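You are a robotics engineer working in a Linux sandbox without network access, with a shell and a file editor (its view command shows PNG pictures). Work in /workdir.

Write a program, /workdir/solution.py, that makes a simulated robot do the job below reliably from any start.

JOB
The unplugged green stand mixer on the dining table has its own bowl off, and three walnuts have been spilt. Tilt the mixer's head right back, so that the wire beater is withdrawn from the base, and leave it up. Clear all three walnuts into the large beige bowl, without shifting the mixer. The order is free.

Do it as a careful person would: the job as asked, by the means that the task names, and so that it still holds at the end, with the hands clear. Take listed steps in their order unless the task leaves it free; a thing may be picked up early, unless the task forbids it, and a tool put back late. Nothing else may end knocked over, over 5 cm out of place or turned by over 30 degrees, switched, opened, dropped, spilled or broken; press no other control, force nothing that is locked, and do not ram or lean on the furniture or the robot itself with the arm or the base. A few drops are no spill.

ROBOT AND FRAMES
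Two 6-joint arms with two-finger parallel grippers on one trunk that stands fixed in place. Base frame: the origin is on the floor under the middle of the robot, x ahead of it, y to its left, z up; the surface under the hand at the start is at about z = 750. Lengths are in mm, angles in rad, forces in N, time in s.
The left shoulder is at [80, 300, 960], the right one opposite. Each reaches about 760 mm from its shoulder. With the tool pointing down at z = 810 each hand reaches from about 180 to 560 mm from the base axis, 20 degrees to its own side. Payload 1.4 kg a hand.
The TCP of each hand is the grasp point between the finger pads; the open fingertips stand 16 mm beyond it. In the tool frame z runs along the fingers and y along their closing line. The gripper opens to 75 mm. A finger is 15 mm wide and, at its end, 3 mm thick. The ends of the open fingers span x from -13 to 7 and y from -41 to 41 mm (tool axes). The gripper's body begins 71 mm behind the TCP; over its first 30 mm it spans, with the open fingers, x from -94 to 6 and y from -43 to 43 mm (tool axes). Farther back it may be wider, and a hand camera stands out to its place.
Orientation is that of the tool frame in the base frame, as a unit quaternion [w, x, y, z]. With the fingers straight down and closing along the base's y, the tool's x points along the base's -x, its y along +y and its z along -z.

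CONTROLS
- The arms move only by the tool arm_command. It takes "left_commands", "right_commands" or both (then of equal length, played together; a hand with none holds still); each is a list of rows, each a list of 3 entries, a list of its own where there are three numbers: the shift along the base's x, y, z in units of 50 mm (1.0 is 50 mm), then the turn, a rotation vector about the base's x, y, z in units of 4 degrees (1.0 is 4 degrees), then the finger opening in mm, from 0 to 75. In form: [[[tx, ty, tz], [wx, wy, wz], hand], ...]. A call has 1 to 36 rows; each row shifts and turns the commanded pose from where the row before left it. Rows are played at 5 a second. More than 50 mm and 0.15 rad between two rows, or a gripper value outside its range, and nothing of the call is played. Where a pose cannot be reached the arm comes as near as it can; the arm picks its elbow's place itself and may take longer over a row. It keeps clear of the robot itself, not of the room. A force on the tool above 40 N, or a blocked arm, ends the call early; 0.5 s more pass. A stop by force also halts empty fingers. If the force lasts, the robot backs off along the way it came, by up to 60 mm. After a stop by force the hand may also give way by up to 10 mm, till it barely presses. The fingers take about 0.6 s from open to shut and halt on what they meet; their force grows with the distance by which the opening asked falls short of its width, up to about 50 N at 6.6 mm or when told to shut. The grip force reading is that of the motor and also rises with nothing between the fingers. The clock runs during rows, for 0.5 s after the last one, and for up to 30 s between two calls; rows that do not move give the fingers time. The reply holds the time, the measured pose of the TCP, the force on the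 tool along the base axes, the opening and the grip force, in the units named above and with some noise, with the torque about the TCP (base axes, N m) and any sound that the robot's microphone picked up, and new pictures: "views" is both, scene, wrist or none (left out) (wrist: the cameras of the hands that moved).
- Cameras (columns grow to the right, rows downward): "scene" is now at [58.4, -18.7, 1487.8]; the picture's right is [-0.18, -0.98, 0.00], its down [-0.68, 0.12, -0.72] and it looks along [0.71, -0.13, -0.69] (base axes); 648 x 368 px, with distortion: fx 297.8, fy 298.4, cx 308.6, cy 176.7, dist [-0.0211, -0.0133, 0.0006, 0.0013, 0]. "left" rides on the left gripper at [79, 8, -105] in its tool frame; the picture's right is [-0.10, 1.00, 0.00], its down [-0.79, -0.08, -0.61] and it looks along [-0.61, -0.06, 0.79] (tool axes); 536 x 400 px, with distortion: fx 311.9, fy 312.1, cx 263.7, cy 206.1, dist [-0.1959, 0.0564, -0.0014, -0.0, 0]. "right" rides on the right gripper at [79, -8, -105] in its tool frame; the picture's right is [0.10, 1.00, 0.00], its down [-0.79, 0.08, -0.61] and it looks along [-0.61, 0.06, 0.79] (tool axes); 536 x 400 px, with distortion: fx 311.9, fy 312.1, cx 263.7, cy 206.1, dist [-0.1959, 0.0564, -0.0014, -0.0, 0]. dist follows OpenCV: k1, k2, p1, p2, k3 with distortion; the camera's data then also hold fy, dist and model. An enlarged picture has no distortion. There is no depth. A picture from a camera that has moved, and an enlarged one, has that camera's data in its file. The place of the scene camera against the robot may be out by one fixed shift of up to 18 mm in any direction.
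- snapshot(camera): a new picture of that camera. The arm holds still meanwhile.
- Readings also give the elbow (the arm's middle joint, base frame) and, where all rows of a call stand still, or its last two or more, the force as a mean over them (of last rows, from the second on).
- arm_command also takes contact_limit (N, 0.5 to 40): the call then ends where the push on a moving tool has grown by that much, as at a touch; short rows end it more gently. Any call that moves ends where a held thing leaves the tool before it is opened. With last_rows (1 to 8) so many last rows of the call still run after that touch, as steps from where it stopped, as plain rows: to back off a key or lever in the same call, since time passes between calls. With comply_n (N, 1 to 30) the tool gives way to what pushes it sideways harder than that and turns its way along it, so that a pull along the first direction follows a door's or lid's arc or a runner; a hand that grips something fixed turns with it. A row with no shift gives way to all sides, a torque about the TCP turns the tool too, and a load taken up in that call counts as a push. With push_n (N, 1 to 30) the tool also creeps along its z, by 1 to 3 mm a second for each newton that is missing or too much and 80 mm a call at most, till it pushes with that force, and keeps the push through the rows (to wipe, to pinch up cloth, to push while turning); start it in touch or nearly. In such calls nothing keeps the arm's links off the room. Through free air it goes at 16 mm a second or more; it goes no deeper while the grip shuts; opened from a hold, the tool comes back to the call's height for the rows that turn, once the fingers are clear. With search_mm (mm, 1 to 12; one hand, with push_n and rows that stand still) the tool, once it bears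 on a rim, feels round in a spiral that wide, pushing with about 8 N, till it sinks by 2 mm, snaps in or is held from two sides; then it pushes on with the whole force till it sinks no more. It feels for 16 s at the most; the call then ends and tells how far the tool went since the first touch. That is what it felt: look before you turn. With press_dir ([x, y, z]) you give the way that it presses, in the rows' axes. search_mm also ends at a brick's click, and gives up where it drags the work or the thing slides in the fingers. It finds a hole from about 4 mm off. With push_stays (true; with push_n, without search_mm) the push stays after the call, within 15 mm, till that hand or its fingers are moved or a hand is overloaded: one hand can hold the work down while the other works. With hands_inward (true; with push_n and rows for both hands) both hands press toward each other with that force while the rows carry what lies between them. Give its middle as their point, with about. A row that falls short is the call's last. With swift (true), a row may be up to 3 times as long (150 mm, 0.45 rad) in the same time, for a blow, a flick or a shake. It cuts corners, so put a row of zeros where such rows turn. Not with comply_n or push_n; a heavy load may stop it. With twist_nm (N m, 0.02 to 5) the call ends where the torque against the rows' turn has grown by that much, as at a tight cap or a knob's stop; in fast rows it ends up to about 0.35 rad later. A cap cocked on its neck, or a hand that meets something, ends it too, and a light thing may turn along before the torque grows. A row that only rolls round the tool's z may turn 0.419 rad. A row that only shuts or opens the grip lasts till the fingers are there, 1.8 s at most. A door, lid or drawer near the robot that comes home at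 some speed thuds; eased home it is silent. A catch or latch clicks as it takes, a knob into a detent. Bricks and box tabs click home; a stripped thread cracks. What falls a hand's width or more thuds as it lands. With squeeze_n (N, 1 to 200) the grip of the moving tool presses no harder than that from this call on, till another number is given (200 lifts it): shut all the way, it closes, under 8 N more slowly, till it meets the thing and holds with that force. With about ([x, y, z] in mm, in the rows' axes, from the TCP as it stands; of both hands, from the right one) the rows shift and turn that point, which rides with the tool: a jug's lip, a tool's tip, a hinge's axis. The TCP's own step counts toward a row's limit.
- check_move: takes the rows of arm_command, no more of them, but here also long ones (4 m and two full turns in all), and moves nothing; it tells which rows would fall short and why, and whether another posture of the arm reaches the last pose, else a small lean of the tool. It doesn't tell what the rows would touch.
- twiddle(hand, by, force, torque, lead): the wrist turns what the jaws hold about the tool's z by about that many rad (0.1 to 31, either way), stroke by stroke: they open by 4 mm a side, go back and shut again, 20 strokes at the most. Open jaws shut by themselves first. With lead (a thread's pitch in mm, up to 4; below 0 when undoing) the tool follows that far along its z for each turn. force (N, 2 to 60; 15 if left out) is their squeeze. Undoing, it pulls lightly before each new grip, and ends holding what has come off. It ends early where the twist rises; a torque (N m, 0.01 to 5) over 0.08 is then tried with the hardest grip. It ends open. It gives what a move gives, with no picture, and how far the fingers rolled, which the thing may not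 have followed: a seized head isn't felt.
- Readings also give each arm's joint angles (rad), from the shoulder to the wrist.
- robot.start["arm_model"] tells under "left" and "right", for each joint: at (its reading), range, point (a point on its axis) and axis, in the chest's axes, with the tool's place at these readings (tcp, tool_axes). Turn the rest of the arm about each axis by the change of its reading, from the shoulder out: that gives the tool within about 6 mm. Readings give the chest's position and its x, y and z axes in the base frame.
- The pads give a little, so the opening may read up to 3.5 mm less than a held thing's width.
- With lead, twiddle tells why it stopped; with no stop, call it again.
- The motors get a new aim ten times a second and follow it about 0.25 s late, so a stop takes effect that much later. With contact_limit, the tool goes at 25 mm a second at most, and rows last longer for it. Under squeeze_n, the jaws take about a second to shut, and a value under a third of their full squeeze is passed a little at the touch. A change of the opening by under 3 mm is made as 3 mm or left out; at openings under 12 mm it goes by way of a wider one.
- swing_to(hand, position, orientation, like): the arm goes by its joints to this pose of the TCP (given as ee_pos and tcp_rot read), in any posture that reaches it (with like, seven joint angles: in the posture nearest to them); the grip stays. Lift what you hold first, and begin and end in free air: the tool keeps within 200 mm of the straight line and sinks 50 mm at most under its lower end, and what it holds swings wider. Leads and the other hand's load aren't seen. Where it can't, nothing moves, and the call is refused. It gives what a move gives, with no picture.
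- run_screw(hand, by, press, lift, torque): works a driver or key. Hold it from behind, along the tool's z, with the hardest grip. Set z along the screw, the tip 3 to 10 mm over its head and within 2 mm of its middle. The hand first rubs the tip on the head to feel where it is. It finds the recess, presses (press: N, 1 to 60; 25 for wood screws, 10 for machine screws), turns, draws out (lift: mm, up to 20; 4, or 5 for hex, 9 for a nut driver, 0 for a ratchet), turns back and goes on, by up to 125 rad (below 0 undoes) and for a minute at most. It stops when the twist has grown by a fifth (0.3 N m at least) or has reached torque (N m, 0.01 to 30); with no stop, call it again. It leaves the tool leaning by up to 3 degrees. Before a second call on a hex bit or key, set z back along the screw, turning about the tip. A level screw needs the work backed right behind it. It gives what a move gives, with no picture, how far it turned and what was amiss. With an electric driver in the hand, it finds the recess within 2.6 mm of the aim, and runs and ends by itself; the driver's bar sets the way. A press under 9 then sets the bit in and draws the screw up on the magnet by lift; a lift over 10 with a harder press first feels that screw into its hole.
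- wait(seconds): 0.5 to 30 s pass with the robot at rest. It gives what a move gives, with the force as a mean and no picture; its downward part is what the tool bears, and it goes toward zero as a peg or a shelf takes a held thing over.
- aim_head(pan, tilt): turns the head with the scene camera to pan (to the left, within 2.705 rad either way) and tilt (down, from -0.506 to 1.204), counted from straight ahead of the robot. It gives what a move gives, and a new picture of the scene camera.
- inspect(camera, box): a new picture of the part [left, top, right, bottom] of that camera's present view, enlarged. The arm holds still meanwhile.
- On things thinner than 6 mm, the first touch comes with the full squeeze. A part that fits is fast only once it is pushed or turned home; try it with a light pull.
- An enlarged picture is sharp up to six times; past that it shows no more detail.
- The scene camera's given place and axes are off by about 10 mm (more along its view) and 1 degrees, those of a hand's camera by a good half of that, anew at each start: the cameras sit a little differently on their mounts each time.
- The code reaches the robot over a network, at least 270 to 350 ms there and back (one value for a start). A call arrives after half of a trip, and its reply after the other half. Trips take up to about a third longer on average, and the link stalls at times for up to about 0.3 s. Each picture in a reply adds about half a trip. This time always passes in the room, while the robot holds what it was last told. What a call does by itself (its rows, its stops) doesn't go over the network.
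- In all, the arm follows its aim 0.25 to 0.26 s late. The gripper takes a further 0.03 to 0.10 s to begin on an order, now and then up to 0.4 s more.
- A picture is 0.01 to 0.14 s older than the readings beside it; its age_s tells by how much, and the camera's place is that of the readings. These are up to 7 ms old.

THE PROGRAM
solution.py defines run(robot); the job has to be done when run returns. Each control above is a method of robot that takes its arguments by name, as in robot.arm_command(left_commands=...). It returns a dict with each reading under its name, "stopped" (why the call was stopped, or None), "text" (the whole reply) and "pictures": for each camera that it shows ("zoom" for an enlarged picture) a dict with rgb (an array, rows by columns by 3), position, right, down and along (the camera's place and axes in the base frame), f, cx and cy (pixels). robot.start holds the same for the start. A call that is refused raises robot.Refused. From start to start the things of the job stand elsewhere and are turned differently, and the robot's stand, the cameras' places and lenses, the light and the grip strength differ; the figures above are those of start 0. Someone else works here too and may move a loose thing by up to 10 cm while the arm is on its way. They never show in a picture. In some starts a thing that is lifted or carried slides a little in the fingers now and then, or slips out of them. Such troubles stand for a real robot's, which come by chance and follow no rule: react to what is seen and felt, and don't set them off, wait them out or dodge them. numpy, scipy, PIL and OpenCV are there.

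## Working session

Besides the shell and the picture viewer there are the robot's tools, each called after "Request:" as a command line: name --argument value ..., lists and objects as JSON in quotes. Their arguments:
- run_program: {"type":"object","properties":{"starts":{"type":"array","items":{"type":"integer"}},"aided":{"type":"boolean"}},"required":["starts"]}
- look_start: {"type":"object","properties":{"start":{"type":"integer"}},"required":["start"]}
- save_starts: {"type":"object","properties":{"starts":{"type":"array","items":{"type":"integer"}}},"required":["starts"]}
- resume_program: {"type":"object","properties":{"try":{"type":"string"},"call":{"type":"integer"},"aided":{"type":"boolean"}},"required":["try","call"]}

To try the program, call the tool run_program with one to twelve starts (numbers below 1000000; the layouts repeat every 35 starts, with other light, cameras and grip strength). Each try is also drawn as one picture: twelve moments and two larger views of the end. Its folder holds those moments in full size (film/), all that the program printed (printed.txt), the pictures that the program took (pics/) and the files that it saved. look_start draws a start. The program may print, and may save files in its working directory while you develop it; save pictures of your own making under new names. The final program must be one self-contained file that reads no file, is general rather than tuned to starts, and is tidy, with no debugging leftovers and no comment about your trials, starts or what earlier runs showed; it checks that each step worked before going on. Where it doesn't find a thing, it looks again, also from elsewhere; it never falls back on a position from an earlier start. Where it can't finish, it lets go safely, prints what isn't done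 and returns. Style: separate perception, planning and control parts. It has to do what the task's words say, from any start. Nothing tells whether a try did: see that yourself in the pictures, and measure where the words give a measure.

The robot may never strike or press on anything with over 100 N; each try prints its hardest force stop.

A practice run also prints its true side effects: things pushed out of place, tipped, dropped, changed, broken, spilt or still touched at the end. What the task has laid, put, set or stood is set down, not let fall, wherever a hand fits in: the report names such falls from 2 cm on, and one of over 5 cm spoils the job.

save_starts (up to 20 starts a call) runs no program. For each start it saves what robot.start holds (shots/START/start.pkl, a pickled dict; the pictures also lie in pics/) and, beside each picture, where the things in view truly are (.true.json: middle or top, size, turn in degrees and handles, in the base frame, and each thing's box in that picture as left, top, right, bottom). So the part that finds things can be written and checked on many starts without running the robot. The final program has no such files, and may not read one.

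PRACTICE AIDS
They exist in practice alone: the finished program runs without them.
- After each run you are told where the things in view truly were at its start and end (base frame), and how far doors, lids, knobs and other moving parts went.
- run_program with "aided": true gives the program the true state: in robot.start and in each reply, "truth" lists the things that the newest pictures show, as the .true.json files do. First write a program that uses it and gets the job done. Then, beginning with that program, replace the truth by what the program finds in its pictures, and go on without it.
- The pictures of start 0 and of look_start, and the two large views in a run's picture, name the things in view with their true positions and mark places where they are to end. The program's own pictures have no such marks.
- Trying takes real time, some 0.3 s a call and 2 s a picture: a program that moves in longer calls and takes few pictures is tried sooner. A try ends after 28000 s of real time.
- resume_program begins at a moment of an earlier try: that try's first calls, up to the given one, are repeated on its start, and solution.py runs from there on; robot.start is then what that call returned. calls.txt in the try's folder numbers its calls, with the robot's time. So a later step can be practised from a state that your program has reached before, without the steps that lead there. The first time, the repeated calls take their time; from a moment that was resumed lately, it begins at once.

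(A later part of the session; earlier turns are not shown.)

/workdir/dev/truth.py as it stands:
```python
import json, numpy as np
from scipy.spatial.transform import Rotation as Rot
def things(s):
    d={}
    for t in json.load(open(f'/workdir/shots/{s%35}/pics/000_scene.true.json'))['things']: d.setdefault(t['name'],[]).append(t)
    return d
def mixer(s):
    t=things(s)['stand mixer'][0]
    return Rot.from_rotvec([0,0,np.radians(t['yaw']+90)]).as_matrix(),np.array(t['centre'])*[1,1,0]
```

```bash
cd /workdir && cat src/p4_planning.py
```

```text
# ======================================================================================
# Planning
# ======================================================================================

PICK_OPENING, RELEASE_OPENING, BAR_OPENING, BAR_RELEASE = 62.0, 46.0, 50.0, 26.0
AMPLE_ROOM, LEAST_ROOM = 10.0, 1.5
AMPLE_SPARE, LEAST_SPARE = 50.0, 2.0
RELAY_COST = 3.0


def room_at(arm, parts, angles, opening, held=None, grazing=False):
    """The gap between the arm and the things. It counts for less far from the TCP, where it is less sure.

    With `grazing`, the fingertips may come down to the level surfaces that a walnut can lie on.
    """
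    centres, radii, distances = arm.balls(angles, opening, held)
    gap = np.full(centres.shape[:-1], np.inf)
    for shape, pose in parts:
        credit = 14 * (distances < 55) if grazing and shape in (TABLE, BASE, PLATE) else 0
        gap = np.minimum(gap, shape.distance(apply(inverse(pose), centres)) + credit)
    return ((gap - radii) / (1 + np.minimum(distances, 180) / 80)).min(-1)


class Rating:
    """Weighs candidate moves by their cost and by the room and the reach that they have to spare."""

    def __init__(self, arm, cost):
        self.arm, self.cost = arm, cost
        self.room, self.spare = np.full(len(cost), AMPLE_ROOM), np.full(len(cost), AMPLE_SPARE)

    def must_reach(self, poses):
        self.spare = np.minimum(self.spare, self.arm.joints(poses)[1])

    def must_bear(self, poses, force):
        self.spare = np.minimum(self.spare, self.arm.travel_left(self.arm.pressing(poses, force)))

    def must_clear(self, poses, parts, opening, **options):
        self.must_reach(poses)
        worth = np.flatnonzero((self.spare > 0) & (self.room > -5))
        for some in np.array_split(worth, 1 + len(worth) // 200):
            room = room_at(self.arm, parts, self.arm.joints(poses[some])[0], opening, **options)
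            self.room[some] = np.minimum(self.room[some], room)

    @property
    def feasible(self):
        return (self.room > LEAST_ROOM) & (self.spare > LEAST_SPARE)

    @property
    def merit(self):
        def worth(amount, ample):
            return np.log(np.maximum(amount, 1) / ample) + np.minimum(amount - 1, 0) / 4
        room = np.where(self.spare > 0, self.room, -5)
        return 6 * worth(room, AMPLE_ROOM) + 3 * worth(self.spare, AMPLE_SPARE) - self.cost


def search(make, rate, *ranges):
    """The best plan that make(...) gives for values within the ranges, or None if none is feasible."""
    low, high = np.array(ranges, float).T
    random = np.random.default_rng(0)
    values = random.uniform(low, high, (300 * len(ranges), len(ranges)))
    for width in (0.15, 0.1, 0.06, 0.03, 0.015):
        best = values[np.argsort(-rate(make(*values.T)).merit)[:10]]
        scatter = width * (high - low) * random.normal(size=(160, len(ranges)))
        values = np.clip(np.vstack([best, np.repeat(best, 16, 0) + scatter]), low, high)
    rating = rate(make(*values.T))
    index = np.where(rating.feasible, rating.merit, -np.inf).argmax()
    return replace(make(*values[index]), merit=rating.merit[index]) if rating.feasible[index] else None


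def best_of(plans):
    return max((plan for plan in plans if plan is not None), key=lambda plan: plan.merit, default=None)


def stacked(*columns):
    return np.stack(np.broadcast_arrays(*columns), -1).astype(float)


def backed(poses, distance):
    """Tool poses drawn back along the fingers."""
    return shifted(poses, -distance * poses[..., :3, 2])


@dataclass(frozen=True)
class Lift:
    """A way to hold the head's handle through its arc, with one finger above the bar and one below."""
    arm: Arm
    roll: float
    slant: float
    first_pitch: float
    last_pitch: float
    sideways: float
    depth: float
    merit: float = 0.0

    def pose(self, scene):
        pitch = self.first_pitch + (self.last_pitch - self.first_pitch) * scene.tilt / FULL_TILT
        axes = scene.mixer[:3, :3] @ turn(stacked(0, pitch, 0)) @ tool_axes(self.slant, np.pi / 2, self.roll)
        grip = apply(scene.head_pose(), BAR_MIDDLE + stacked(0, self.sideways, 0))
        return pose_of(grip, axes) @ pose_of(stacked(2, 0, -self.depth))


def bar_heading(scene):
    """The way that the handle goes as the head rises."""
    return unit(scene.head_pose()[:3, :3] @ np.cross(Y, BAR_MIDDLE - HINGE))


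def bar_opening(scene):
    return np.interp(scene.tilt, (0, 20 * DEG), (BAR_OPENING, BAR_RELEASE))


def plan_lift(arms, scene):
    stages = [replace(scene, tilt=tilt) for tilt in np.linspace(scene.tilt, FULL_TILT, 3)]
    checks = [*[(stage, 2 * BAR.radius, 0) for stage in stages], *[(scene, bar_opening(scene), d) for d in (0, 110)],
              *[(stages[-1], BAR_RELEASE, d) for d in (0, 25, 70)]]

    def rate(lifts):
        rating = Rating(lifts.arm, 4 * abs(lifts.slant) + 2 * abs(lifts.first_pitch) + 2 * abs(lifts.last_pitch + 0.2)
                        + abs(lifts.sideways) / 16 + lifts.depth / 1.5)
        for stage in stages:
            rating.must_reach(lifts.pose(stage))
            rating.must_bear(lifts.pose(stage), 15 * bar_heading(stage))
        for stage, opening, distance in checks:
            parts = [part for part in stage.parts() if part[0] is not BAR]
            rating.must_clear(backed(lifts.pose(stage), distance), parts, opening)
        return rating

    return best_of(search(partial(Lift, arm, roll), rate, (-0.9, 0.9), (-0.35, 0.25), (-0.55, 0.3), (-15, 15), (1, 6))
                   for arm in arms for roll in (-np.pi / 2, np.pi / 2))


@dataclass(frozen=True)
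class Reach:
    """A straight move that brings the point `hold` of the tool to a walnut's place; `way_out` leads back."""
    arm: Arm
    place: np.ndarray
    axes: np.ndarray
    hold: np.ndarray
    way_out: np.ndarray
    merit: float = 0.0

    @property
    def lean(self):
        return np.arccos(np.clip(-self.axes[..., 2, 2], -1, 1))

    def pose(self, share_out=0.0):
        return pose_of(self.place + share_out * self.way_out, self.axes) @ pose_of(-self.hold)


def plan_pick(arm, scene, place, leans=(0, 55 * DEG)):
    """How to take a walnut from a place on a level surface, or to set one down there."""
    parts = scene.without(place).parts()

    def make(heading, lean):
        axes = tool_axes(heading, lean)
        tips = np.maximum(16 * np.cos(lean), 15 * np.cos(lean) + FINGER_BACK * np.sin(lean))
        hold = stacked(-2, 0, (tips + 1.5 - WALNUT_SEAT + 2 * np.sin(lean)) / np.cos(lean))
        return Reach(arm, place, axes, hold, 70 * unit(0.4 * Z - axes[..., 2]))

    def rate(reaches):
        wrist = arm.joints(reaches.pose())[0][:, 4:] - (np.pi / 2, 0)
        rating = Rating(arm, 5 * abs(reaches.lean - 25 * DEG) + abs(wrist).sum(1))
        rating.must_reach(reaches.pose(1.0))
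        for share in (0.0, 0.4, 1.0):
            rating.must_clear(reaches.pose(share), parts, PICK_OPENING + 6, grazing=True)
        return rating

    return search(make, rate, (-np.pi, np.pi), leans)


def plan_relay(pick, scene, other_arm):
    """Where to set a picked walnut down on the mixer's base, so that the other hand can take it on."""
    options = []
    for local in product((-132, -20), (-75, 0, 75)):
        place = scene.resting(apply(scene.mixer, vec(*local, 0)))
        level = np.ptp(scene.resting(circle(place, 12, 8))[:, 2]) < 1
        if level and all(norm(place - centre) > 55 for centre in scene.walnuts):
            onward = plan_pick(other_arm, scene, place)
            put = onward and plan_pick(pick.arm, scene, place, (pick.lean - 8 * DEG, pick.lean + 8 * DEG))
            options.append(put and replace(put, merit=put.merit + onward.merit))
    return best_of(options)


def plan_drop_off(arm, scene, hold, like=None):
    """How to set a held walnut down in the bowl; with `like`, in the attitude of that plan."""
    parts, floor = scene.parts(), scene.resting(scene.bowl)[2]

    def make(x, y, gap, retreat, *attitude):
        axes = like.axes if like else tool_axes(*attitude)
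        place = scene.resting(scene.bowl + stacked(x, y, 0))
        for centre in scene.walnuts:
            rise = np.sqrt(np.maximum((2 * WALNUT.radius + 4) ** 2 - norm((place - centre)[..., :2]) ** 2, 0))
            place[..., 2] = np.maximum(place[..., 2], (centre[2] + rise) * (rise > 0))
        place[..., 2] += gap
        slope = Z + axes[..., 2] / axes[..., 2:, 2] * (1, 1, 0) * np.asarray(retreat)[..., None]
        return Reach(arm, place, axes, hold, (BOWL.rim_height + 45 - place[..., 2:]) * slope)

    def rate(reaches):
        wrist = arm.joints(reaches.pose())[0][:, 4:] - (np.pi / 2, 0)
        off_centre = norm((reaches.place - scene.bowl)[:, :2])
        rating = Rating(arm, 0.35 * (reaches.place[:, 2] - floor) + (off_centre / 35) ** 2 + 0.5 * abs(wrist).sum(1))
        rating.must_reach(reaches.pose(1.0))
        for share in (0.0, 0.25, 0.6, 1.0):
            rating.must_clear(reaches.pose(share), parts, RELEASE_OPENING, held=hold if share > 0.5 else None)
        return rating

    attitudes = () if like else ((-np.pi, np.pi), (0, 45 * DEG), (-1.5, 1.5))
    return search(make, rate, (-46, 46), (-46, 46), (3, 12), (0, 1), *attitudes)


def plan_clearing(arms, scene):
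    """The pick of the walnut that is easiest to clear, and a place to relay it to if one hand cannot do it all."""
    drop_offs = {arm: plan_drop_off(arm, scene, vec(-2, 0, 7)) for arm in arms}
    picks = [pick for arm in arms for walnut in scene.loose_walnuts() if (pick := plan_pick(arm, scene, walnut))]
    options = [(pick.merit + drop_offs[pick.arm].merit, pick, None) for pick in picks if drop_offs[pick.arm]]
    best = max((merit for merit, *_ in options), default=-np.inf)
    for pick, other in product(picks, arms):
        if other is not pick.arm and drop_offs[other]:
            merit = pick.merit + drop_offs[other].merit - RELAY_COST
            relay = plan_relay(pick, scene, other) if merit > best else None
            if relay:
                options.append((merit + relay.merit, pick, relay))
    return max(options, key=lambda option: option[0], default=(0, None, None))[1:]


def plan_look(arm, scene, target):
    """How to hold the hand so that its camera looks down on a point."""
    def make(heading, lean):
        return Reach(arm, target, tool_axes(heading, lean), vec(-30, 0, 170), Z)

    def rate(reaches):
        rating = Rating(arm, 4 * reaches.lean + abs(arm.joints(reaches.pose())[0][:, 5]))
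        rating.must_clear(reaches.pose(), scene.parts(), FULL_OPENING)
        return rating

    return search(make, rate, (-np.pi, np.pi), (0, 40 * DEG))


def between(angles, spacing=0.04):
    """Closely spaced joint angles along straight joint moves through the given ones."""
    steps = [np.linspace(a, b, 2 + int(abs(b - a).max() / spacing))[1:] for a, b in zip(angles, angles[1:])]
    return np.vstack([angles[:1], *steps])


def plan_route(arm, scene, start, goal, opening, held=None):
    """Joint angles that lead the tool from one pose to another, round the things; None if there are none."""
    ends, parts = arm.joints(np.array([start, goal]))[0], scene.parts()
    needed = min(AMPLE_ROOM + 4, room_at(arm, parts, ends, opening, held).min() - 1)
    routes = [ends]
    for poses in [np.array([start, goal]), *arm.chain(np.linspace(*ends, 5)[1:-1])[0][:, None]]:
        for shift in product((0, -50, -110, -190), (-90, 0, 90), (-70, 0, 25, 55, 100, 160)):
            angles, spare = arm.joints(shifted(poses, shift))
            if spare.min() > LEAST_SPARE:
                routes.append(np.vstack([ends[:1], angles, ends[1:]]))
    paths = sorted(map(between, routes),
                   key=lambda path: norm(np.diff(arm.chain(path)[0][:, :3, 3], axis=0)).sum() + len(path))
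    for wanted in (needed, min(needed, AMPLE_ROOM / 2)):
        for path in paths:
            if all(room_at(arm, parts, part, opening, held).min() >= wanted for part in (path[::6], path)):
                return path
    return None


def rest_pose(arm):
    """Where a hand waits: out to its side, clear of the things and of the scene camera's view of them."""
    return pose_of(vec(320, 430 * arm.side, 930), tool_axes(25 * DEG * arm.side, 0.0))
```

```bash
cd /workdir && cat src/p5_control.py
```

```text
# ======================================================================================
# Control
# ======================================================================================

TRAVEL_PACE, CARRY_PACE, NEAR_PACE = 36.0, 22.0, 10.0  # mm a row
WALNUT_SQUEEZE, BAR_SQUEEZE = 18, 30
RIGHT_BACK = FULL_TILT - 3 * DEG
MOST_STEPS = 16


class Setback(Exception):
    """A step did not work. The job backs out, looks at the scene anew and goes on from there."""


class Link:
    """The robot, and the latest of each of its readings."""

    def __init__(self, robot):
        self.robot, self.readings = robot, dict(robot.start)

    def call(self, control, **arguments):
        try:
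            reply = getattr(self.robot, control)(**arguments)
        except self.robot.Refused as refusal:
            raise Setback(f"{control} was refused: {refusal}") from refusal
        self.readings.update(reply)
        return reply

    def picture(self, camera):
        return self.call("snapshot", camera=camera)["pictures"][camera]


class Hand:
    """One arm with its gripper and its camera."""

    def __init__(self, link, name):
        self.link, self.name, self.arm = link, name, Arm(name)
        self.aim, self.opening = self.pose, FULL_OPENING
        self.held = None  # where a held walnut is, in the tool's frame
        self.exit = None  # the opening and the poses that lead out of a tight place
        self.mount, self.mount_support = np.eye(4), 0.0
        self.calibrate(link.robot.start["pictures"][name])

    def reading(self, name):
        return np.asarray(self.link.readings[f"{self.name}_{name}"], float)

    @property
    def pose(self):
        return pose_of(self.reading("ee_pos"), Rotation.from_quat(np.roll(self.reading("tcp_rot"), -1)).as_matrix())

    @property
    def tcp(self):
        return self.reading("ee_pos")

    @property
    def width(self):
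        return float(self.reading("grip_width"))

    def screen(self):
        """Balls that stand for this arm where it hides things from the scene camera."""
        centres, radii, _ = self.arm.balls(self.arm.joints(self.pose)[0], self.width)
        return np.c_[centres, radii + 14]

    def covers(self):
        """What hides things from the hand's own camera."""
        plate = Block(list(product((-94, 8), (-75, 75), (-66, -100))))
        covers = [(shape, self.pose) for shape in (plate, *map(Block, finger_points(self.width)))]
        return covers + ([] if self.held is None else [(WALNUT_COVER, self.pose @ pose_of(self.held))])

    def calibrate(self, picture):
        mount, support = find_camera_mount(View(picture, inverse(self.pose)), self.width)
        if support > max(self.mount_support, 0.7):
            self.mount, self.mount_support = mount, support

    def look(self):
        return View(self.link.picture(self.name), self.pose @ self.mount @ inverse(self.pose))

    def play(self, aims, still=1, **options):
        """Command these poses, a row each, and then some rows that stand still."""
        rows = []
        for aim in [*aims, *[aims[-1]] * still]:
            rows.append([((aim - self.aim)[:3, 3] / 50).tolist(), (turn_between(self.aim, aim) / (4 * DEG)).tolist(),
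                         float(self.opening)])
            self.aim = aim
        for first in range(0, len(rows), 36):
            reply = self.link.call("arm_command", **{f"{self.name}_commands": rows[first:first + 36]}, **options)
            if reply["stopped"]:
                self.aim = self.pose
                raise Setback(f"the {self.name} arm was stopped: {reply['stopped']}")

    def follow(self, path, pace):
        """Go along a path of joint angles from where the hand is, easing in and out."""
        poses = self.arm.chain(path)[0]
        turns = norm(np.array([turn_between(a, b) for a, b in zip(poses, poses[1:])]))
        effort = np.r_[0, np.cumsum(np.maximum(norm(np.diff(poses[:, :3, 3], axis=0)), 280 * turns))] / pace
        rows = int(np.ceil(effort[-1])) + 2
        speed = np.minimum(np.minimum(np.arange(rows) + 1, rows - np.arange(rows)), 2.5)
        marks = effort[-1] * np.cumsum(speed) / speed.sum()
        self.aim = poses[0]
        self.play(self.arm.chain(np.stack([np.interp(marks, effort, joint) for joint in path.T], 1))[0])

    def glide(self, *poses, pace=NEAR_PACE):
        self.follow(between(self.arm.joints(np.array([self.pose, *poses]))[0]), pace)

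    def settle(self, pose, tolerance=1.5):
        """Glide to a pose, and make up for what the soft joints fall short of it."""
        for _ in range(4):
            if norm(pose[:3, 3] - self.tcp) < tolerance:
                break
            self.glide(pose)

    def travel(self, scene, goal, opening=None):
        """Go to a pose by a route that is clear of the things."""
        path = plan_route(self.arm, scene, self.pose, goal, max(self.width, opening or 0), self.held)
        if path is None:
            raise Setback(f"the {self.name} hand has no clear way")
        self.opening = self.opening if opening is None else opening
        self.follow(path, TRAVEL_PACE if self.held is None else CARRY_PACE)

    def grip(self, squeeze):
        self.opening = 0.0
        self.play([self.aim], still=4, squeeze_n=squeeze)

    def open_to(self, opening):
        self.opening, self.held = opening, None
        self.play([self.aim], still=3)

    def back_out(self):
        if self.exit:
            opening, poses = self.exit
            if self.opening < opening:
                self.open_to(opening)
            self.glide(*poses, pace=1.5 * NEAR_PACE)
            self.exit = None


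class Lookout:
    """Surveys the things with the scene camera."""
    AIMS = [(0, 0.8), (0.6, 0.8), (-0.6, 0.8), (0, 0.5), (0, 1.1)]

    def __init__(self, link, hands):
        self.link, self.hands = link, hands
        self.mount, self.calibrated = np.eye(4), False
        self.wide = self.screens = None

    @property
    def correction(self):
        return self.wide.read_pose @ self.mount @ inverse(self.wide.read_pose)

    def correct(self, motion):
        """Move the camera, and with it all that is seen from now on."""
        self.mount = inverse(self.wide.read_pose) @ motion @ self.correction @ self.wide.read_pose
        self.wide.pose = self.correction @ self.wide.read_pose

    def look(self):
        self.wide = View(self.link.picture("scene"))
        self.wide.pose = self.correction @ self.wide.read_pose
        self.screens = np.vstack([hand.screen() for hand in self.hands])

    def close_up(self, points):
        reply = self.link.call("inspect", camera="scene", box=self.wide.box_round(points, 12))
        return View(reply["pictures"]["zoom"], self.correction)

    def mixer(self, last):
        """The mixer's place and tilt; it is looked for where it was last, and then everywhere."""
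        def fitted(views, guess, reach):
            return fit_mixer(views, guess, reach, 1e-3 if self.calibrated else 1.0, self.screens)

        scene, motion, support = fitted([self.wide], last, 8) if last else (None, None, 0.0)
        if support < 0.7:
            guesses = [guess for tilt in np.linspace(0, FULL_TILT, 5) for guess in guess_mixers(self.wide, tilt, 4)]
            scene, motion, support = max((fitted([self.wide], guess, 8) for guess in guesses), key=lambda fit: fit[2])
        corners = np.vstack([apply(scene.mixer, BASE.corners), apply(scene.head_pose(), HEAD.corners)])
        self.correct(motion)
        scene, motion, support = fitted([self.close_up(corners)], scene, 8)
        self.correct(motion)
        return scene if support > 0.55 else None

    def bowl(self, scene):
        """The bowl's place, and a close view of it."""
        near, radius = (scene.mixer[:3, 3], 620) if scene.bowl is None else (scene.bowl, 130)
        place, _ = find_bowl(self.wide, scene, near * (1, 1, 0), radius, self.screens)
        view = self.close_up(np.vstack([circle(place + z * Z, 125) for z in (TABLE_TOP, BOWL.rim_height)]))
        place, support = find_bowl(view, scene, place, 15, self.screens)
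        return (place if support > 0.6 else None), view

    def walnuts_near(self, scene, centre, radius):
        view = self.close_up(circle(centre, radius))
        return with_walnuts(scene, view, patch(centre, radius, 3), self.screens)

    def survey(self, last):
        """The scene, with the walnuts that are on the mixer or in the bowl. It turns the head if it has to."""
        for aim in [None, *self.AIMS]:
            if aim:
                self.link.call("aim_head", pan=aim[0], tilt=aim[1])
            self.look()
            scene = self.mixer(last)
            if scene is None:
                continue
            self.calibrated = True
            bowl, view = self.bowl(replace(scene, bowl=last and last.bowl))
            last = replace(scene, bowl=bowl, walnuts=())
            if bowl is not None:
                scene = with_walnuts(last, view, patch(bowl, 70, 3), self.screens)
                return self.walnuts_near(scene, apply(scene.mixer, vec(-90, 0, BASE_TOP)), 215)
        raise Setback("the mixer or the bowl is not to be seen")


def with_walnuts(scene, view, spots, screens, covers=(), height_spread=2.0):
    """The scene with the further walnuts that a view shows lying at some spots."""
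    covers = [*covers, *[(shape.as_cover(), pose) for shape, pose in scene.parts() if shape in (BASE, COLUMN, BOWL)]]
    found = find_walnuts(view, scene.resting(spots), screens, covers, height_spread)
    new = [c for c in found if all(norm(c - known) > 24 for known in scene.walnuts)]
    return replace(scene, walnuts=(*scene.walnuts, *new))


class Job:
    def __init__(self, robot):
        self.link = Link(robot)
        self.hands = [Hand(self.link, name) for name in ("left", "right")]
        self.arms = [hand.arm for hand in self.hands]
        self.lookout = Lookout(self.link, self.hands)
        self.scene = None

    def hand_of(self, plan):
        return self.hands[self.arms.index(plan.arm)]

    # ----- The mixer's head

    def sight_handle(self, hand, twist, reach):
        """Shift the scene to where the hand's camera shows the mixer. Returns the hand's turn against its reading."""
        guess = nudge(np.r_[0, 0, 0, twist], hand.tcp)
        parts = moved_parts(self.scene.mixer_parts(), guess) + hand.covers()
        motion, support = align(hand.look(), parts, vec(25, 25, 25, 0.06, 0.06, 0.06), reach, (-0.3 * reach, 0, 0.3 * reach))
        if support < 0.45:
            raise Setback("the hand's camera does not find the mixer where it was")
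        self.scene = self.scene.moved(hand.tcp - apply(inverse(motion @ guess), hand.tcp))
        return turn_between(np.eye(4), motion @ guess)

    def raise_head(self):
        lift = plan_lift(self.arms, self.scene)
        if lift is None:
            raise Setback("neither hand can reach the mixer's handle")
        hand, surveyed = self.hand_of(lift), self.scene
        hand.travel(self.scene, backed(lift.pose(self.scene), 110), bar_opening(self.scene))
        hand.exit = hand.opening, [hand.pose]
        twist = np.zeros(3)
        for reach, distance in ((84, 40), (36, 0), (24, 0)):
            twist = self.sight_handle(hand, twist, reach)
            hand.settle(backed(lift.pose(self.scene), distance))
        self.lookout.correct(pose_of((self.scene.mixer - surveyed.mixer)[:3, 3] * (1, 1, 0)))
        hand.grip(BAR_SQUEEZE)
        if not 6 < hand.width < 17:
            raise Setback("the fingers did not close on the handle")
        self.scene = self.scene.moved(hand.tcp - lift.pose(self.scene)[:3, 3])
        try:
            self.swing_head(hand, lift)
        finally:
            hand.exit = BAR_RELEASE, [backed(hand.pose, 25), backed(hand.pose, 70)]
        hand.back_out()

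    def swing_head(self, hand, lift):
        """Lead the held handle up its arc, with just the force that it takes, till the head meets its stop."""
        def lead_to(tilt, force):
            stage = replace(self.scene, tilt=tilt)
            aim = hand.arm.chain(hand.arm.pressing(lift.pose(stage), force * bar_heading(stage)))[0]
            rows = 1 + int(max(norm((aim - hand.aim)[:3, 3]) / NEAR_PACE, norm(turn_between(hand.aim, aim)) / 0.04))
            way = np.linspace(*hand.arm.joints(np.array([hand.aim, aim]))[0], rows + 1)[1:]
            hand.play(hand.arm.chain(way)[0], still=3)
            before, now = (apply(inverse(stage.mixer), point) - HINGE for point in (lift.pose(stage)[:3, 3], hand.tcp))
            self.scene = replace(stage, tilt=tilt + np.arctan2(np.cross(before, now)[1], before @ now))
            if hand.width < 5:
                raise Setback("the handle slipped out of the fingers")
            return -hand.reading("mean force") @ bar_heading(self.scene)

        hand.aim, force, pushes = hand.pose, 0.0, []
        while self.scene.tilt < FULL_TILT - 5 * DEG:
            if force > 30 or len(pushes) > 90:
                raise Setback("the head does not give way")
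            tilt = self.scene.tilt
            pushes.append(lead_to(tilt + 1.5 * DEG, force))
            force = max(0.0, force + np.interp(self.scene.tilt - tilt, vec(0.4, 1.3, 2.2, 4) * DEG, (2, 0, 0, -2)))
        running = np.median(pushes[-4:] or [12.0])
        for tilt in np.arange(self.scene.tilt + 1.5 * DEG, FULL_TILT + 4 * DEG, 0.5 * DEG):
            if lead_to(tilt, force) > running + 3.5 and self.scene.tilt > FULL_TILT - 2.5 * DEG:
                break
        lead_to(self.scene.tilt - 0.4 * DEG, 0.0)

    # ----- The walnuts

    def sight_walnut(self, hand, pick, leeway):
        steps = np.linspace(-leeway, leeway, 13)
        found = find_walnuts(hand.look(), pick.place + np.array(list(product(steps, steps, steps))), None,
                             hand.covers(), height_spread=15)
        found = [centre for centre in found if norm(centre - pick.place) < 1.3 * leeway]
        if not found:
            raise Setback("the walnut is no longer where it was")
        return replace(pick, place=min(found, key=lambda centre: norm(centre - pick.place)))

    def take(self, hand, pick):
        """Pick a walnut up. Returns the pick as it was made."""
        hand.travel(self.scene, pick.pose(1.0), PICK_OPENING)
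        hand.exit = PICK_OPENING, [hand.pose]
        self.scene = self.scene.without(pick.place)
        for leeway, share in ((24, 0.4), (15, 0.0), (12, 0.0)):
            pick = self.sight_walnut(hand, pick, leeway)
            hand.settle(pick.pose(share))
        hand.grip(WALNUT_SQUEEZE)
        if not 26 < hand.width < 38:
            raise Setback("the fingers did not close on the walnut")
        hand.held, hand.exit = pick.hold, None
        hand.glide(pick.pose(0.4))
        return pick

    def check_hold(self, hand):
        if hand.width < 20:
            raise Setback("the walnut slipped out of the fingers")

    def set_down(self, hand, reach, shares):
        """Bring the held walnut to its place, let go and back out."""
        hand.glide(*[reach.pose(share) for share in shares])
        hand.settle(reach.pose(), 2.5)
        self.check_hold(hand)
        hand.exit = RELEASE_OPENING, [reach.pose(share) for share in (0.25, 0.6, 1.0)]
        hand.back_out()

    def put_on_level(self, hand, put):
        put = replace(put, hold=hand.held)
        hand.travel(self.scene, put.pose(0.4))
        self.set_down(hand, put, [0.1])

    def sight_bowl(self, hand):
        """Put the bowl, and the walnuts in it, where the hand's camera shows them. Returns how far it was off."""
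        view, scene = hand.look(), self.scene
        place, support = find_bowl(view, scene, scene.bowl, 130, None, hand.covers(), height_spread=8)
        if support < 0.5:
            raise Setback("the hand's camera does not find the bowl")
        shift = (place - scene.bowl) * (1, 1, 0)
        earlier = [centre + shift for centre in scene.walnuts if scene.in_bowl(centre)]
        scene = replace(scene, bowl=scene.bowl + shift, walnuts=tuple(scene.loose_walnuts()))
        scene = with_walnuts(scene, view, patch(scene.bowl, 70, 3), None, hand.covers(), height_spread=6)
        hidden = [c for c in earlier if all(norm(c - seen) > 30 for seen in scene.walnuts)]
        self.scene = replace(scene, walnuts=(*scene.walnuts, *hidden)[:WALNUT_COUNT])
        return norm(shift)

    def put_in_bowl(self, hand):
        for _ in range(3):
            drop_off = plan_drop_off(hand.arm, self.scene, hand.held)
            if drop_off is None:
                break
            hand.travel(self.scene, drop_off.pose(1.0))
            self.check_hold(hand)
            if self.sight_bowl(hand) < 25:
                drop_off = plan_drop_off(hand.arm, self.scene, hand.held, like=drop_off)
                if drop_off:
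                    return self.set_down(hand, drop_off, [1.0, 0.6, 0.25, 0.05])
        raise Setback("the hand cannot reach into the bowl")

    def clear_walnut(self):
        pick, relay = plan_clearing(self.arms, self.scene)
        if pick is None:
            raise Setback("no hand can bring a walnut to the bowl")
        hand = self.hand_of(pick)
        made = self.take(hand, pick)
        try:
            if relay:
                self.put_on_level(hand, replace(relay, place=relay.place + (made.place - pick.place)[2] * Z))
            else:
                self.put_in_bowl(hand)
        except Setback:
            if hand.held is not None and hand.width > 20:
                self.put_on_level(hand, made)
            raise

    # ----- The job as a whole

    def rest_hands(self):
        for hand in self.hands:
            hand.back_out()
            hand.held = None
            if norm(hand.tcp - rest_pose(hand.arm)[:3, 3]) > 30:
                hand.travel(self.scene, rest_pose(hand.arm), FULL_OPENING)

    def undone(self):
        if self.scene is None:
            return ["the mixer and the bowl were not found"]
        missing = WALNUT_COUNT - len(self.scene.walnuts) + len(self.scene.loose_walnuts())
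        return (["the mixer's head is not right back"] * bool(self.scene.tilt < RIGHT_BACK)
                + [f"{missing} of the walnuts not seen in the bowl"] * (missing > 0))

    def run(self):
        for hand in self.hands:
            hand.glide(shifted(hand.pose, 30 * Z), rest_pose(hand.arm), pace=TRAVEL_PACE)
            if hand.mount_support < 0.85:
                hand.calibrate(self.link.picture(hand.name))
        for _ in range(MOST_STEPS):
            try:
                self.rest_hands()
                self.scene = self.lookout.survey(self.scene)
                if self.scene.tilt < RIGHT_BACK:
                    self.raise_head()
                elif self.scene.loose_walnuts():
                    self.clear_walnut()
                else:
                    break
            except Setback as setback:
                print(f"Setback: {setback}.")
        undone = self.undone()
        print("Not done: " + "; ".join(undone) + "." if undone else "Done: the head is right back and the walnuts are in the bowl.")


def run(robot):
    Job(robot).run()
```

```bash
cd /workdir && cat dev/load.py dev/tail.py dev/plantest.py dev/mont.py; ls runs; ls runs/009_start2; df -h . | tail -1
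```

```text
import sys,glob,pickle,time; sys.path.insert(0,'/workdir/dev')
for f in sorted(glob.glob('/workdir/src/p[0-9]*.py')): exec(compile(open(f).read(),f,'exec'))
import truth
from mont import mont
np.set_printoptions(suppress=True,linewidth=200,precision=1)
def true_scene(s,tilt=0.):
    M,C=truth.mixer(s); T=truth.things(s); sc=Scene(pose_of(C,M),tilt,vec(*T['batter bowl'][0]['centre'][:2],0))
    return replace(sc,walnuts=tuple(sc.resting(apply(sc.mixer,[(-130,70,0),(-110,0,0),(-130,-70,0)]))))
def zyz(R):
    a=Rotation.from_matrix(R).as_euler('ZYZ',degrees=True); return np.round([a[0],180-a[1],a[2]])
def unpack(x):
    if isinstance(x,tuple) and x and isinstance(x[0],str):
        if x[0]=='View':
            v=View(dict(rgb=cv2.imdecode(x[1],1),right=x[2][:3,0],down=x[2][:3,1],along=x[2][:3,2],position=x[2][:3,3],f=x[4][0],fy=x[4][1],cx=x[5][0],cy=x[5][1],dist=x[6])); v.pose=x[3]; return v
        if x[0]=='Scene': return Scene(*x[1:])
        if x[0]=='Name': return globals()[x[1]]
        if x[0]=='Block': return Block(x[1])
    if isinstance(x,list): return [unpack(v) for v in x]
    if isinstance(x,dict): return {k:unpack(v) for k,v in x.items()}
    if isinstance(x,np.ndarray) and x.dtype==np.float32: return x.astype(float)
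    return x
def entries(run,name=None,calls=None):
    L,C=pickle.load(open(run+'/log.pkl','rb'))
    for n,c,a,k,r,t in L:
        if (name is None or n==name) and (calls is None or c in calls): yield n,c,unpack(a),unpack(k),unpack(r),t
def draw(v,parts,screens=None,im=None,label=''):
    im=v.rgb[:,:,::-1].copy() if im is None else im
    if parts:
        o=Outline(v,parts,screens)
        if len(o.part):
            off,cl=o.edges(3)
            for p,f,c in zip(o.pixels,off,cl): cv2.circle(im,tuple(int(a) for a in p*4),4,(0,255,0) if c>.3 and abs(f)<1.8 else (0,0,255),-1,shift=2)
    if label: cv2.putText(im,label,(4,14),0,.5,(0,255,255),1)
    return im


# ---------------- development logging ----------------
import pickle as _pk, time as _tm, traceback as _tb
np.set_printoptions(suppress=True, precision=1, linewidth=200)
_LOG=[]; _TRUTH={}; _CALLS=[]
def _short(t):
    return t['name'][-6:], (t['now'] if 'now' in t else [round(v) for v in t['centre']])
_call=Link.call
def _logged(self, control, **a):
    r=_call(self, control, **a)
    if 'truth' in r and r.get('pictures'):
        _TRUTH['now']=r['truth']
    _CALLS.append((control,{k:v for k,v in a.items() if 'commands' not in k},{k:v for k,v in r.items() if k!='pictures'}))
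    for l in r.get('text','').split('\n'):
        if 'sound' in l or 'reach' in l: print('   [%d] %s'%(len(_CALLS),l))
    return r
Link.call=_logged
def _pack(x):
    if isinstance(x,View): return ('View',cv2.imencode('.png',x.rgb)[1],x.read_pose,x.pose.copy(),x.focal,x.centre,x.distortion)
    if isinstance(x,Scene): return ('Scene',x.mixer,x.tilt,x.bowl,x.walnuts)
    if isinstance(x,Shape):
        for n,v in globals().items():
            if v is x: return ('Name',n)
        if isinstance(x,Block): return ('Block',x.corners)
        if isinstance(x,Cup): return ('Name','BOWL_COVER')
        return ('Name','WALNUT_COVER')
    if isinstance(x,(list,tuple)): return [_pack(v) for v in x]
    if isinstance(x,dict): return {k:_pack(v) for k,v in x.items()}
    if isinstance(x,np.ndarray) and x.size>3000: return x.astype(np.float32)
    return x
def _wrap(name,show):
    f=globals()[name]
    def g(*a,**k):
        pa=_pack(a); r=f(*a,**k)
        if not (name=='align' and a[1][0][0].contrast=='dark' and isinstance(a[1][0][0],Edge)) and not (name=='fit_mixer' and a[0][0].distortion.any()):
            _LOG.append((name,len(_CALLS),pa,_pack(k),_pack(r),_TRUTH.get('now')))
            print('  [%d] %s %s'%(len(_CALLS),name,show(r,*a,**k)))
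        return r
    globals()[name]=g
def _tr(n): return [np.array(t['centre']) for t in _TRUTH.get('now') or [] if t['name']==n]
def _err(c,n):
    t=_tr(n)
    return (c-min(t,key=lambda p:norm(p-c))).round(0) if t else ''
_wrap('align',lambda r,v,*a,**k:'shift %s turn %s sup %.2f'%(apply(r[0],v.eye+150*v.pose[:3,2])-v.eye-150*v.pose[:3,2],turn_between(np.eye(4),r[0])/DEG,r[1]))
_wrap('fit_mixer',lambda r,*a,**k:'%s yaw %.1f tilt %.1f sup %.2f %s'%(r[0].mixer[:3,3],np.degrees(np.arctan2(r[0].mixer[1,0],r[0].mixer[0,0])),r[0].tilt/DEG,r[2],[_short(t) for t in _TRUTH.get('now') or [] if 'mixer' in t['name']]))
_wrap('find_bowl',lambda r,*a,**k:'%s sup %.2f err %s'%(r[0],r[1],_err(r[0]+796*Z,'batter bowl')))
_wrap('find_walnuts',lambda r,*a,**k:' '.join('%s e%s'%(c,_err(c,'walnut')) for c in r))
def _zyz(R):
    a=Rotation.from_matrix(R).as_euler('ZYZ',degrees=True); return np.round([a[0],180-a[1],a[2]])
def _plan(name):
    f=globals()[name]
    def g(*a,**k):
        t=_tm.process_time(); r=f(*a,**k)
        for p in (r if isinstance(r,tuple) else [r]):
            if isinstance(p,Reach): print('  %s %s %s %s merit %.1f (%.0fs)'%(name,p.arm.name,p.place,_zyz(p.axes),p.merit,_tm.process_time()-t))
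            if isinstance(p,Lift): print('  %s %s %s %.0f %.0f merit %.1f'%(name,p.arm.name,np.degrees([p.roll,p.slant,p.first_pitch,p.last_pitch]),p.sideways,p.depth,p.merit))
        return r
    globals()[name]=g
for _n in('plan_lift','plan_clearing','plan_drop_off'): _plan(_n)
_play=Hand.play
def _play2(self,aims,still=1,**o):
    swing=still==3 and self.opening==0
    if swing and _AIDED[0] and _JOB[0].scene.tilt>44*DEG: o['views']='scene'
    _play(self,aims,still,**o)
    if swing:
        sc=_JOB[0].scene; f=self.reading('mean force'); t=bar_heading(sc)
        print('   [%d] from %.1f push %.1f rad %.1f w %.1f'%(len(_CALLS),sc.tilt/DEG,-f@t,f@np.cross(t,sc.mixer[:3,1]),self.width),[_short(t) for t in _TRUTH.get('now') or [] if t['name'] in('stand mixer','stand mixer head')] if 'views' in o else '')
    elif still>=3: print('   [%d] %s open %.0f width %.1f force %.1f tcp %s'%(len(_CALLS),self.name,self.opening,self.width,self.reading('finger_force'),self.tcp))
Hand.play=_play2
_AIDED=[False]; _JOB=[None]
def run(robot):
    _AIDED[0]='truth' in robot.start
    try:
        _JOB[0]=Job(robot); print('mounts',[(h.mount[:3,3]+h.mount[:3,:3]@vec(79,0,-105)-vec(79,0,-105),round(h.mount_support,2)) for h in _JOB[0].hands])
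        _JOB[0].run()
    except Exception: print(_tb.format_exc())
    print('calls',len(_CALLS),'time',_JOB[0].link.readings['time'])
    _pk.dump((_LOG,_CALLS),open('log.pkl','wb'))
exec(open('/workdir/dev/load.py').read())
import warnings; warnings.simplefilter('ignore')
arms=[Arm('left'),Arm('right')]
def info(p,sc,o,**k):
    q,sp=p.arm.joints(p.pose()); return 'spare %.0f room %.1f merit %.1f'%(sp,room_at(p.arm,sc.parts(),q,o,**k),p.merit)
for s in map(int,sys.argv[1:]):
    sc=true_scene(s); t=time.time(); print('start',s,sc.mixer[:2,3],sc.bowl)
    l=plan_lift(arms,sc); a=l.arm; print('  lift',a.name,np.degrees([l.roll,l.slant,l.first_pitch,l.last_pitch]),round(l.sideways),round(l.depth),round(l.merit,1),[round(float(a.joints(l.pose(replace(sc,tilt=x)))[1])) for x in(0,FULL_TILT)],round(time.time()-t,1))
    sc=replace(sc,tilt=FULL_TILT)
    for a in arms:
        t=time.time()
        print('  pick',a.name,[p and (zyz(p.axes)[:2].tolist(),round(float(p.merit),1)) for p in [plan_pick(a,sc,w) for w in sc.walnuts]],round(time.time()-t,1))
        t=time.time(); d=plan_drop_off(a,sc,vec(-2,0,7))
        if d: print('  drop',a.name,d.place-sc.bowl,zyz(d.axes),d.way_out,info(d,sc,46),round(time.time()-t,1))
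import sys,cv2,numpy as np,glob
def mont(files,out,cols=3,scale=1.0,label=True):
    ims=[cv2.imread(f) if isinstance(f,str) else f for f in files]
    h=max(i.shape[0] for i in ims); w=max(i.shape[1] for i in ims)
    rows=(len(ims)+cols-1)//cols
    M=np.zeros((rows*h,cols*w,3),np.uint8)
    for k,i in enumerate(ims):
        i=i.copy()
        if label and isinstance(files[k],str): cv2.putText(i,'/'.join(files[k].split('/')[-3::2])[:-4],(4,14),0,0.45,(0,255,255),1)
        M[k//cols*h:k//cols*h+i.shape[0],k%cols*w:k%cols*w+i.shape[1]]=i
    if scale!=1: M=cv2.resize(M,None,fx=scale,fy=scale,interpolation=cv2.INTER_AREA if scale<1 else cv2.INTER_CUBIC)
    cv2.imwrite(out,M)
if __name__=='__main__':
    mont(sys.argv[4:],sys.argv[1],int(sys.argv[2]),float(sys.argv[3]))
003_start0
003_start29
003_start9
004_start0
005_start0
006_start0
007_start0
007_start1
007_start18
007_start2
007_start28
007_start29
007_start45
007_start47
007_start49
007_start6
007_start64
007_start9
008_start2
009_start0
009_start2
009_start29
009_start6
calls.txt
film
film.png
log.pkl
pics
printed.txt
solution.py
/dev/vda        252G  2.2G   80G   3% /
```

```bash
cd /workdir && grep -n -v "from .* push" runs/009_start2/printed.txt | cut -c1-220 | sed -n 1,90p; ls runs/009_start2/film; ls runs/004_start0/pics | grep png | head -80 | tr '\n' ' '
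```

```text
1:mounts [(array([2.6, 4.3, 7.4]), 1.0), (array([5.7, 0. , 1.2]), 1.0)]
2:  [4] fit_mixer [667.8   3.9   0. ] yaw 0.7 tilt 0.1 sup 0.90 [('r head', -0.0)]
3:  [4] find_bowl [466.5 283.6  -0.3] sup 0.97 err [-6.  4. -0.]
4:  [5] find_bowl [465.5 281.4  -0.1] sup 0.90 err [-8.  1. -0.]
5:  [5] find_walnuts 
6:  [6] find_walnuts [558.5   2.6 804.5] e[-2.  3. -2.] [539.  -68.1 799. ] e[-1.  2. -1.] [537.3  71.9 799.2] e[-3.  2. -1.]
7:  plan_lift right [ 90.    0.2   1.8 -24.6] 0 1 merit -6.7
8:  [8] align shift [ 8.7 -4.  -5.9] turn [ 1.3  1.2 -0.2] sup 0.78
9:  [12] align shift [ 0.3 -2.3 -0.8] turn [ 0.2  0.1 -0.2] sup 0.69
10:  [17] align shift [3.4 0.3 0.3] turn [ 0.1  0.1 -0. ] sup 0.73
11:   [22] right open 0 width 11.1 force 27.1 tcp [ 513.5   -2.1 1031.9]
55:   [66] right open 26 width 26.0 force 0.0 tcp [ 667.7    1.  1238.7]
56:  [70] fit_mixer [686.7  -2.3  -6.7] yaw 0.7 tilt 50.1 sup 0.75 [('r head', 50.0)]
57:  [70] find_bowl [479.4 277.6  -0.3] sup 0.96 err [ 6. -2. -0.]
58:  [71] find_bowl [478.3 275.7  -0.1] sup 0.88 err [ 5. -4. -0.]
59:  [71] find_walnuts 
60:  [72] find_walnuts [571.2  -3.3 804.5] e[11. -3. -2.] [551.7 -74.  799. ] e[12. -4. -1.] [550.1  66.  799.1] e[10. -4. -1.]
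61:  plan_drop_off left [468.  276.2 782. ] [-4.  6. -1.] merit -3.0 (3s)
62:  plan_clearing left [550.1  66.  799.1] [-26.  25.   0.] merit -0.0 (8s)
63:  [74] find_walnuts [541.   69.1 798.6] e[ 1. -1. -1.]
64:  [77] find_walnuts [541.7  67.6 798.1] e[ 2. -2. -2.]
65:  [80] find_walnuts [542.5  67.3 798.5] e[ 3. -3. -1.]
66:   [81] left open 0 width 32.8 force 15.1 tcp [541.5  67.  802.2]
67:  plan_drop_off left [468.7 269.7 783.8] [-2.  8. -0.] merit -3.6 (2s)
68:  [84] find_bowl [471.  282.7  -0.9] sup 0.87 err [-2.  3. -1.]
69:  [84] find_walnuts 
70:  plan_drop_off left [471.1 282.3 783.9] [-2.  8. -0.] merit -3.5 (2s)
71:   [89] left open 46 width 45.6 force 0.1 tcp [470.3 281.4 788.8]
72:  [93] fit_mixer [686.8  -2.4  -6.7] yaw 0.5 tilt 51.0 sup 0.68 [('r head', 50.0)]
73:  [93] find_bowl [479.7 277.9  -0.3] sup 0.96 err [ 7. -2. -0.]
74:  [94] find_bowl [478.8 275.9  -0.3] sup 0.91 err [ 6. -4. -0.]
75:  [94] find_walnuts [468.7 274.9 773.8] e[ 6. -6.  3.]
76:  [95] find_walnuts [571.1  -3.3 804.5] e[11. -3. -2.] [551.7 -74.  799. ] e[12. -4. -1.]
77:  plan_drop_off left [506.7 279.8 778.7] [ 1. 14.  8.] merit -5.3 (2s)
78:  plan_clearing left [571.1  -3.3 804.5] [-31.  37.   0.] merit -1.0 (6s)
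79:  [97] find_walnuts [565.6  -4.2 801.1] e[ 6. -4. -5.]
80:Setback: the left arm was stopped: stopped in row 7 (left hand): the arm was blocked (forearm on something outside); the commanded pose is now the measured one.
81:  [103] fit_mixer [686.8  -2.5  -6.7] yaw 0.6 tilt 51.0 sup 0.67 [('r head', 49.9)]
82:  [103] find_bowl [479.6 277.9  -0.3] sup 0.97 err [ 7. -2. -0.]
83:  [104] find_bowl [478.7 275.9  -0.3] sup 0.93 err [ 6. -4. -0.]
84:  [104] find_walnuts [468.7 274.9 773.8] e[ 6. -6.  3.]
85:  [105] find_walnuts [571.1  -3.4 804.5] e[11. -3. -2.] [551.8 -74.2 799. ] e[12. -4. -1.]
86:  plan_drop_off left [505.5 265.3 780.3] [ -6.  14. -17.] merit -5.5 (2s)
87:  plan_clearing left [571.1  -3.4 804.5] [-30.  36.   0.] merit -1.0 (6s)
88:  [107] find_walnuts [564.6  -4.5 801.9] e[ 5. -4. -4.]
89:Setback: the left arm was stopped: stopped in row 7 (left hand): the arm was blocked (forearm on something outside); the commanded pose is now the measured one.
90:  [113] fit_mixer [686.9  -2.5  -6.7] yaw 0.7 tilt 50.9 sup 0.68 [('r head', 49.9)]
91:  [113] find_bowl [479.5 277.7  -0.3] sup 0.96 err [ 6. -2. -0.]
92:  [114] find_bowl [478.5 275.9  -0.2] sup 0.91 err [ 5. -4. -0.]
93:  [114] find_walnuts [468.6 274.8 773.9] e[ 6. -6.  3.]
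94:  [115] find_walnuts [571.1  -3.5 804.5] e[11. -3. -2.] [551.8 -74.2 799. ] e[12. -4. -1.]
95:  plan_drop_off left [508.8 279.3 781.2] [ 1. 15. 11.] merit -5.4 (2s)
96:  plan_clearing left [571.1  -3.5 804.5] [-31.  37.   0.] merit -1.0 (6s)
97:  [117] find_walnuts [565.6  -4.  801.7] e[ 6. -4. -4.]
98:Setback: the left arm was stopped: stopped in row 6 (left hand): the arm was blocked (forearm on something outside); the commanded pose is now the measured one.
99:  [123] fit_mixer [685.9  -4.3  -6.7] yaw 1.6 tilt 50.9 sup 0.72 [('r head', 49.9)]
100:  [123] find_bowl [479.4 277.7  -0.3] sup 0.97 err [ 6. -2. -0.]
101:  [124] find_bowl [478.5 275.9  -0.2] sup 0.91 err [ 6. -4. -0.]
102:  [124] find_walnuts [468.4 274.8 773.9] e[ 5. -6.  3.]
103:  [125] find_walnuts [570.3  -7.1 804.4] e[11. -3. -2.] [552.  -78.2 799. ] e[12. -4. -1.]
104:  plan_drop_off left [505.9 283.5 782. ] [11. 14. 21.] merit -5.2 (3s)
105:  plan_clearing left [570.3  -7.1 804.4] [-31.  37.   0.] merit -1.0 (7s)
106:  [127] find_walnuts [564.6  -7.4 801.8] e[ 6. -3. -4.]
107:Setback: the left arm was stopped: stopped in row 7 (left hand): the arm was blocked (forearm on something outside); the commanded pose is now the measured one.
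108:  [133] fit_mixer [685.8  -4.4  -6.7] yaw 1.6 tilt 50.9 sup 0.71 [('r head', 49.8)]
109:  [133] find_bowl [479.4 277.7  -0.3] sup 0.97 err [ 6. -2. -0.]
110:  [134] find_bowl [478.5 275.8  -0.2] sup 0.91 err [ 5. -4. -0.]
111:  [134] find_walnuts [468.8 274.9 773.8] e[ 6. -6.  3.]
112:  [135] find_walnuts [570.3  -7.2 804.4] e[11. -3. -2.] [552.  -78.3 799. ] e[12. -4. -1.]
113:  plan_drop_off left [506.7 285.2 780.7] [ 9. 14. 18.] merit -5.4 (2s)
114:  plan_clearing left [570.3  -7.2 804.4] [-31.  37.   0.] merit -1.0 (6s)
115:  [137] find_walnuts [563.3  -7.7 802.6] e[ 4. -4. -3.]
116:Setback: the left arm was stopped: stopped in row 6 (left hand): the arm was blocked (forearm on something outside); the commanded pose is now the measured one.
117:  [143] fit_mixer [685.8  -4.5  -6.7] yaw 1.7 tilt 50.9 sup 0.71 [('r head', 49.8)]
118:  [143] find_bowl [479.6 277.8  -0.3] sup 0.97 err [ 7. -2. -0.]
119:  [144] find_bowl [478.7 275.9  -0.2] sup 0.95 err [ 6. -4. -0.]
120:  [144] find_walnuts [468.7 274.9 773.8] e[ 6. -6.  3.]
121:  [145] find_walnuts [570.2  -7.2 804.5] e[11. -3. -2.] [552.  -78.4 799. ] e[12. -4. -1.]
122:  plan_drop_off left [508.9 279.3 781.2] [ 1. 15. 11.] merit -5.4 (2s)
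123:  plan_clearing left [570.2  -7.2 804.5] [-31.  37.   0.] merit -1.0 (7s)
124:  [147] find_walnuts [564.5  -7.9 801.7] e[ 6. -4. -4.]
125:Setback: the left arm was stopped: stopped in row 7 (left hand): the arm was blocked (forearm on something outside); the commanded pose is now the measured one.
126:  [153] fit_mixer [685.9  -4.4  -6.7] yaw 1.6 tilt 50.8 sup 0.73 [('r head', 49.8)]
127:  [153] find_bowl [479.6 277.8  -0.3] sup 0.97 err [ 7. -2. -0.]
128:  [154] find_bowl [478.7 275.9  -0.3] sup 0.93 err [ 6. -4. -0.]
129:  [154] find_walnuts [468.7 274.9 773.8] e[ 6. -6.  3.]
130:  [155] find_walnuts [570.4  -7.4 804.4] e[11. -3. -2.] [552.  -78.4 799. ] e[12. -4. -1.]
131:  plan_drop_off left [503.7 292.2 781.1] [27. 14. 18.] merit -5.3 (2s)
132:  plan_clearing left [570.4  -7.4 804.4] [-31.  37.   0.] merit -1.1 (6s)
133:  [157] find_walnuts [564.8  -8.2 801.4] e[ 6. -4. -5.]
00_0s.png
01_54s.png
02_97s.png
03_121s.png
04_145s.png
05_228s.png
06_324s.png
07_382s.png
08_434s.png
09_488s.png
10_524s.png
11_579s.png
000_left.png 000_right.png 000_scene.png 005_scene.png 009_zoom.png 010_right.png 012_zoom.png 013_right.png 016_zoom.png 017_right.png 019_zoom.png 020_right.png 023_zoom.png 024_right.png 027_zoom.png 028_right.png 031_zoom.png 032_right.png 035_zoom.png 036_right.png 
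```

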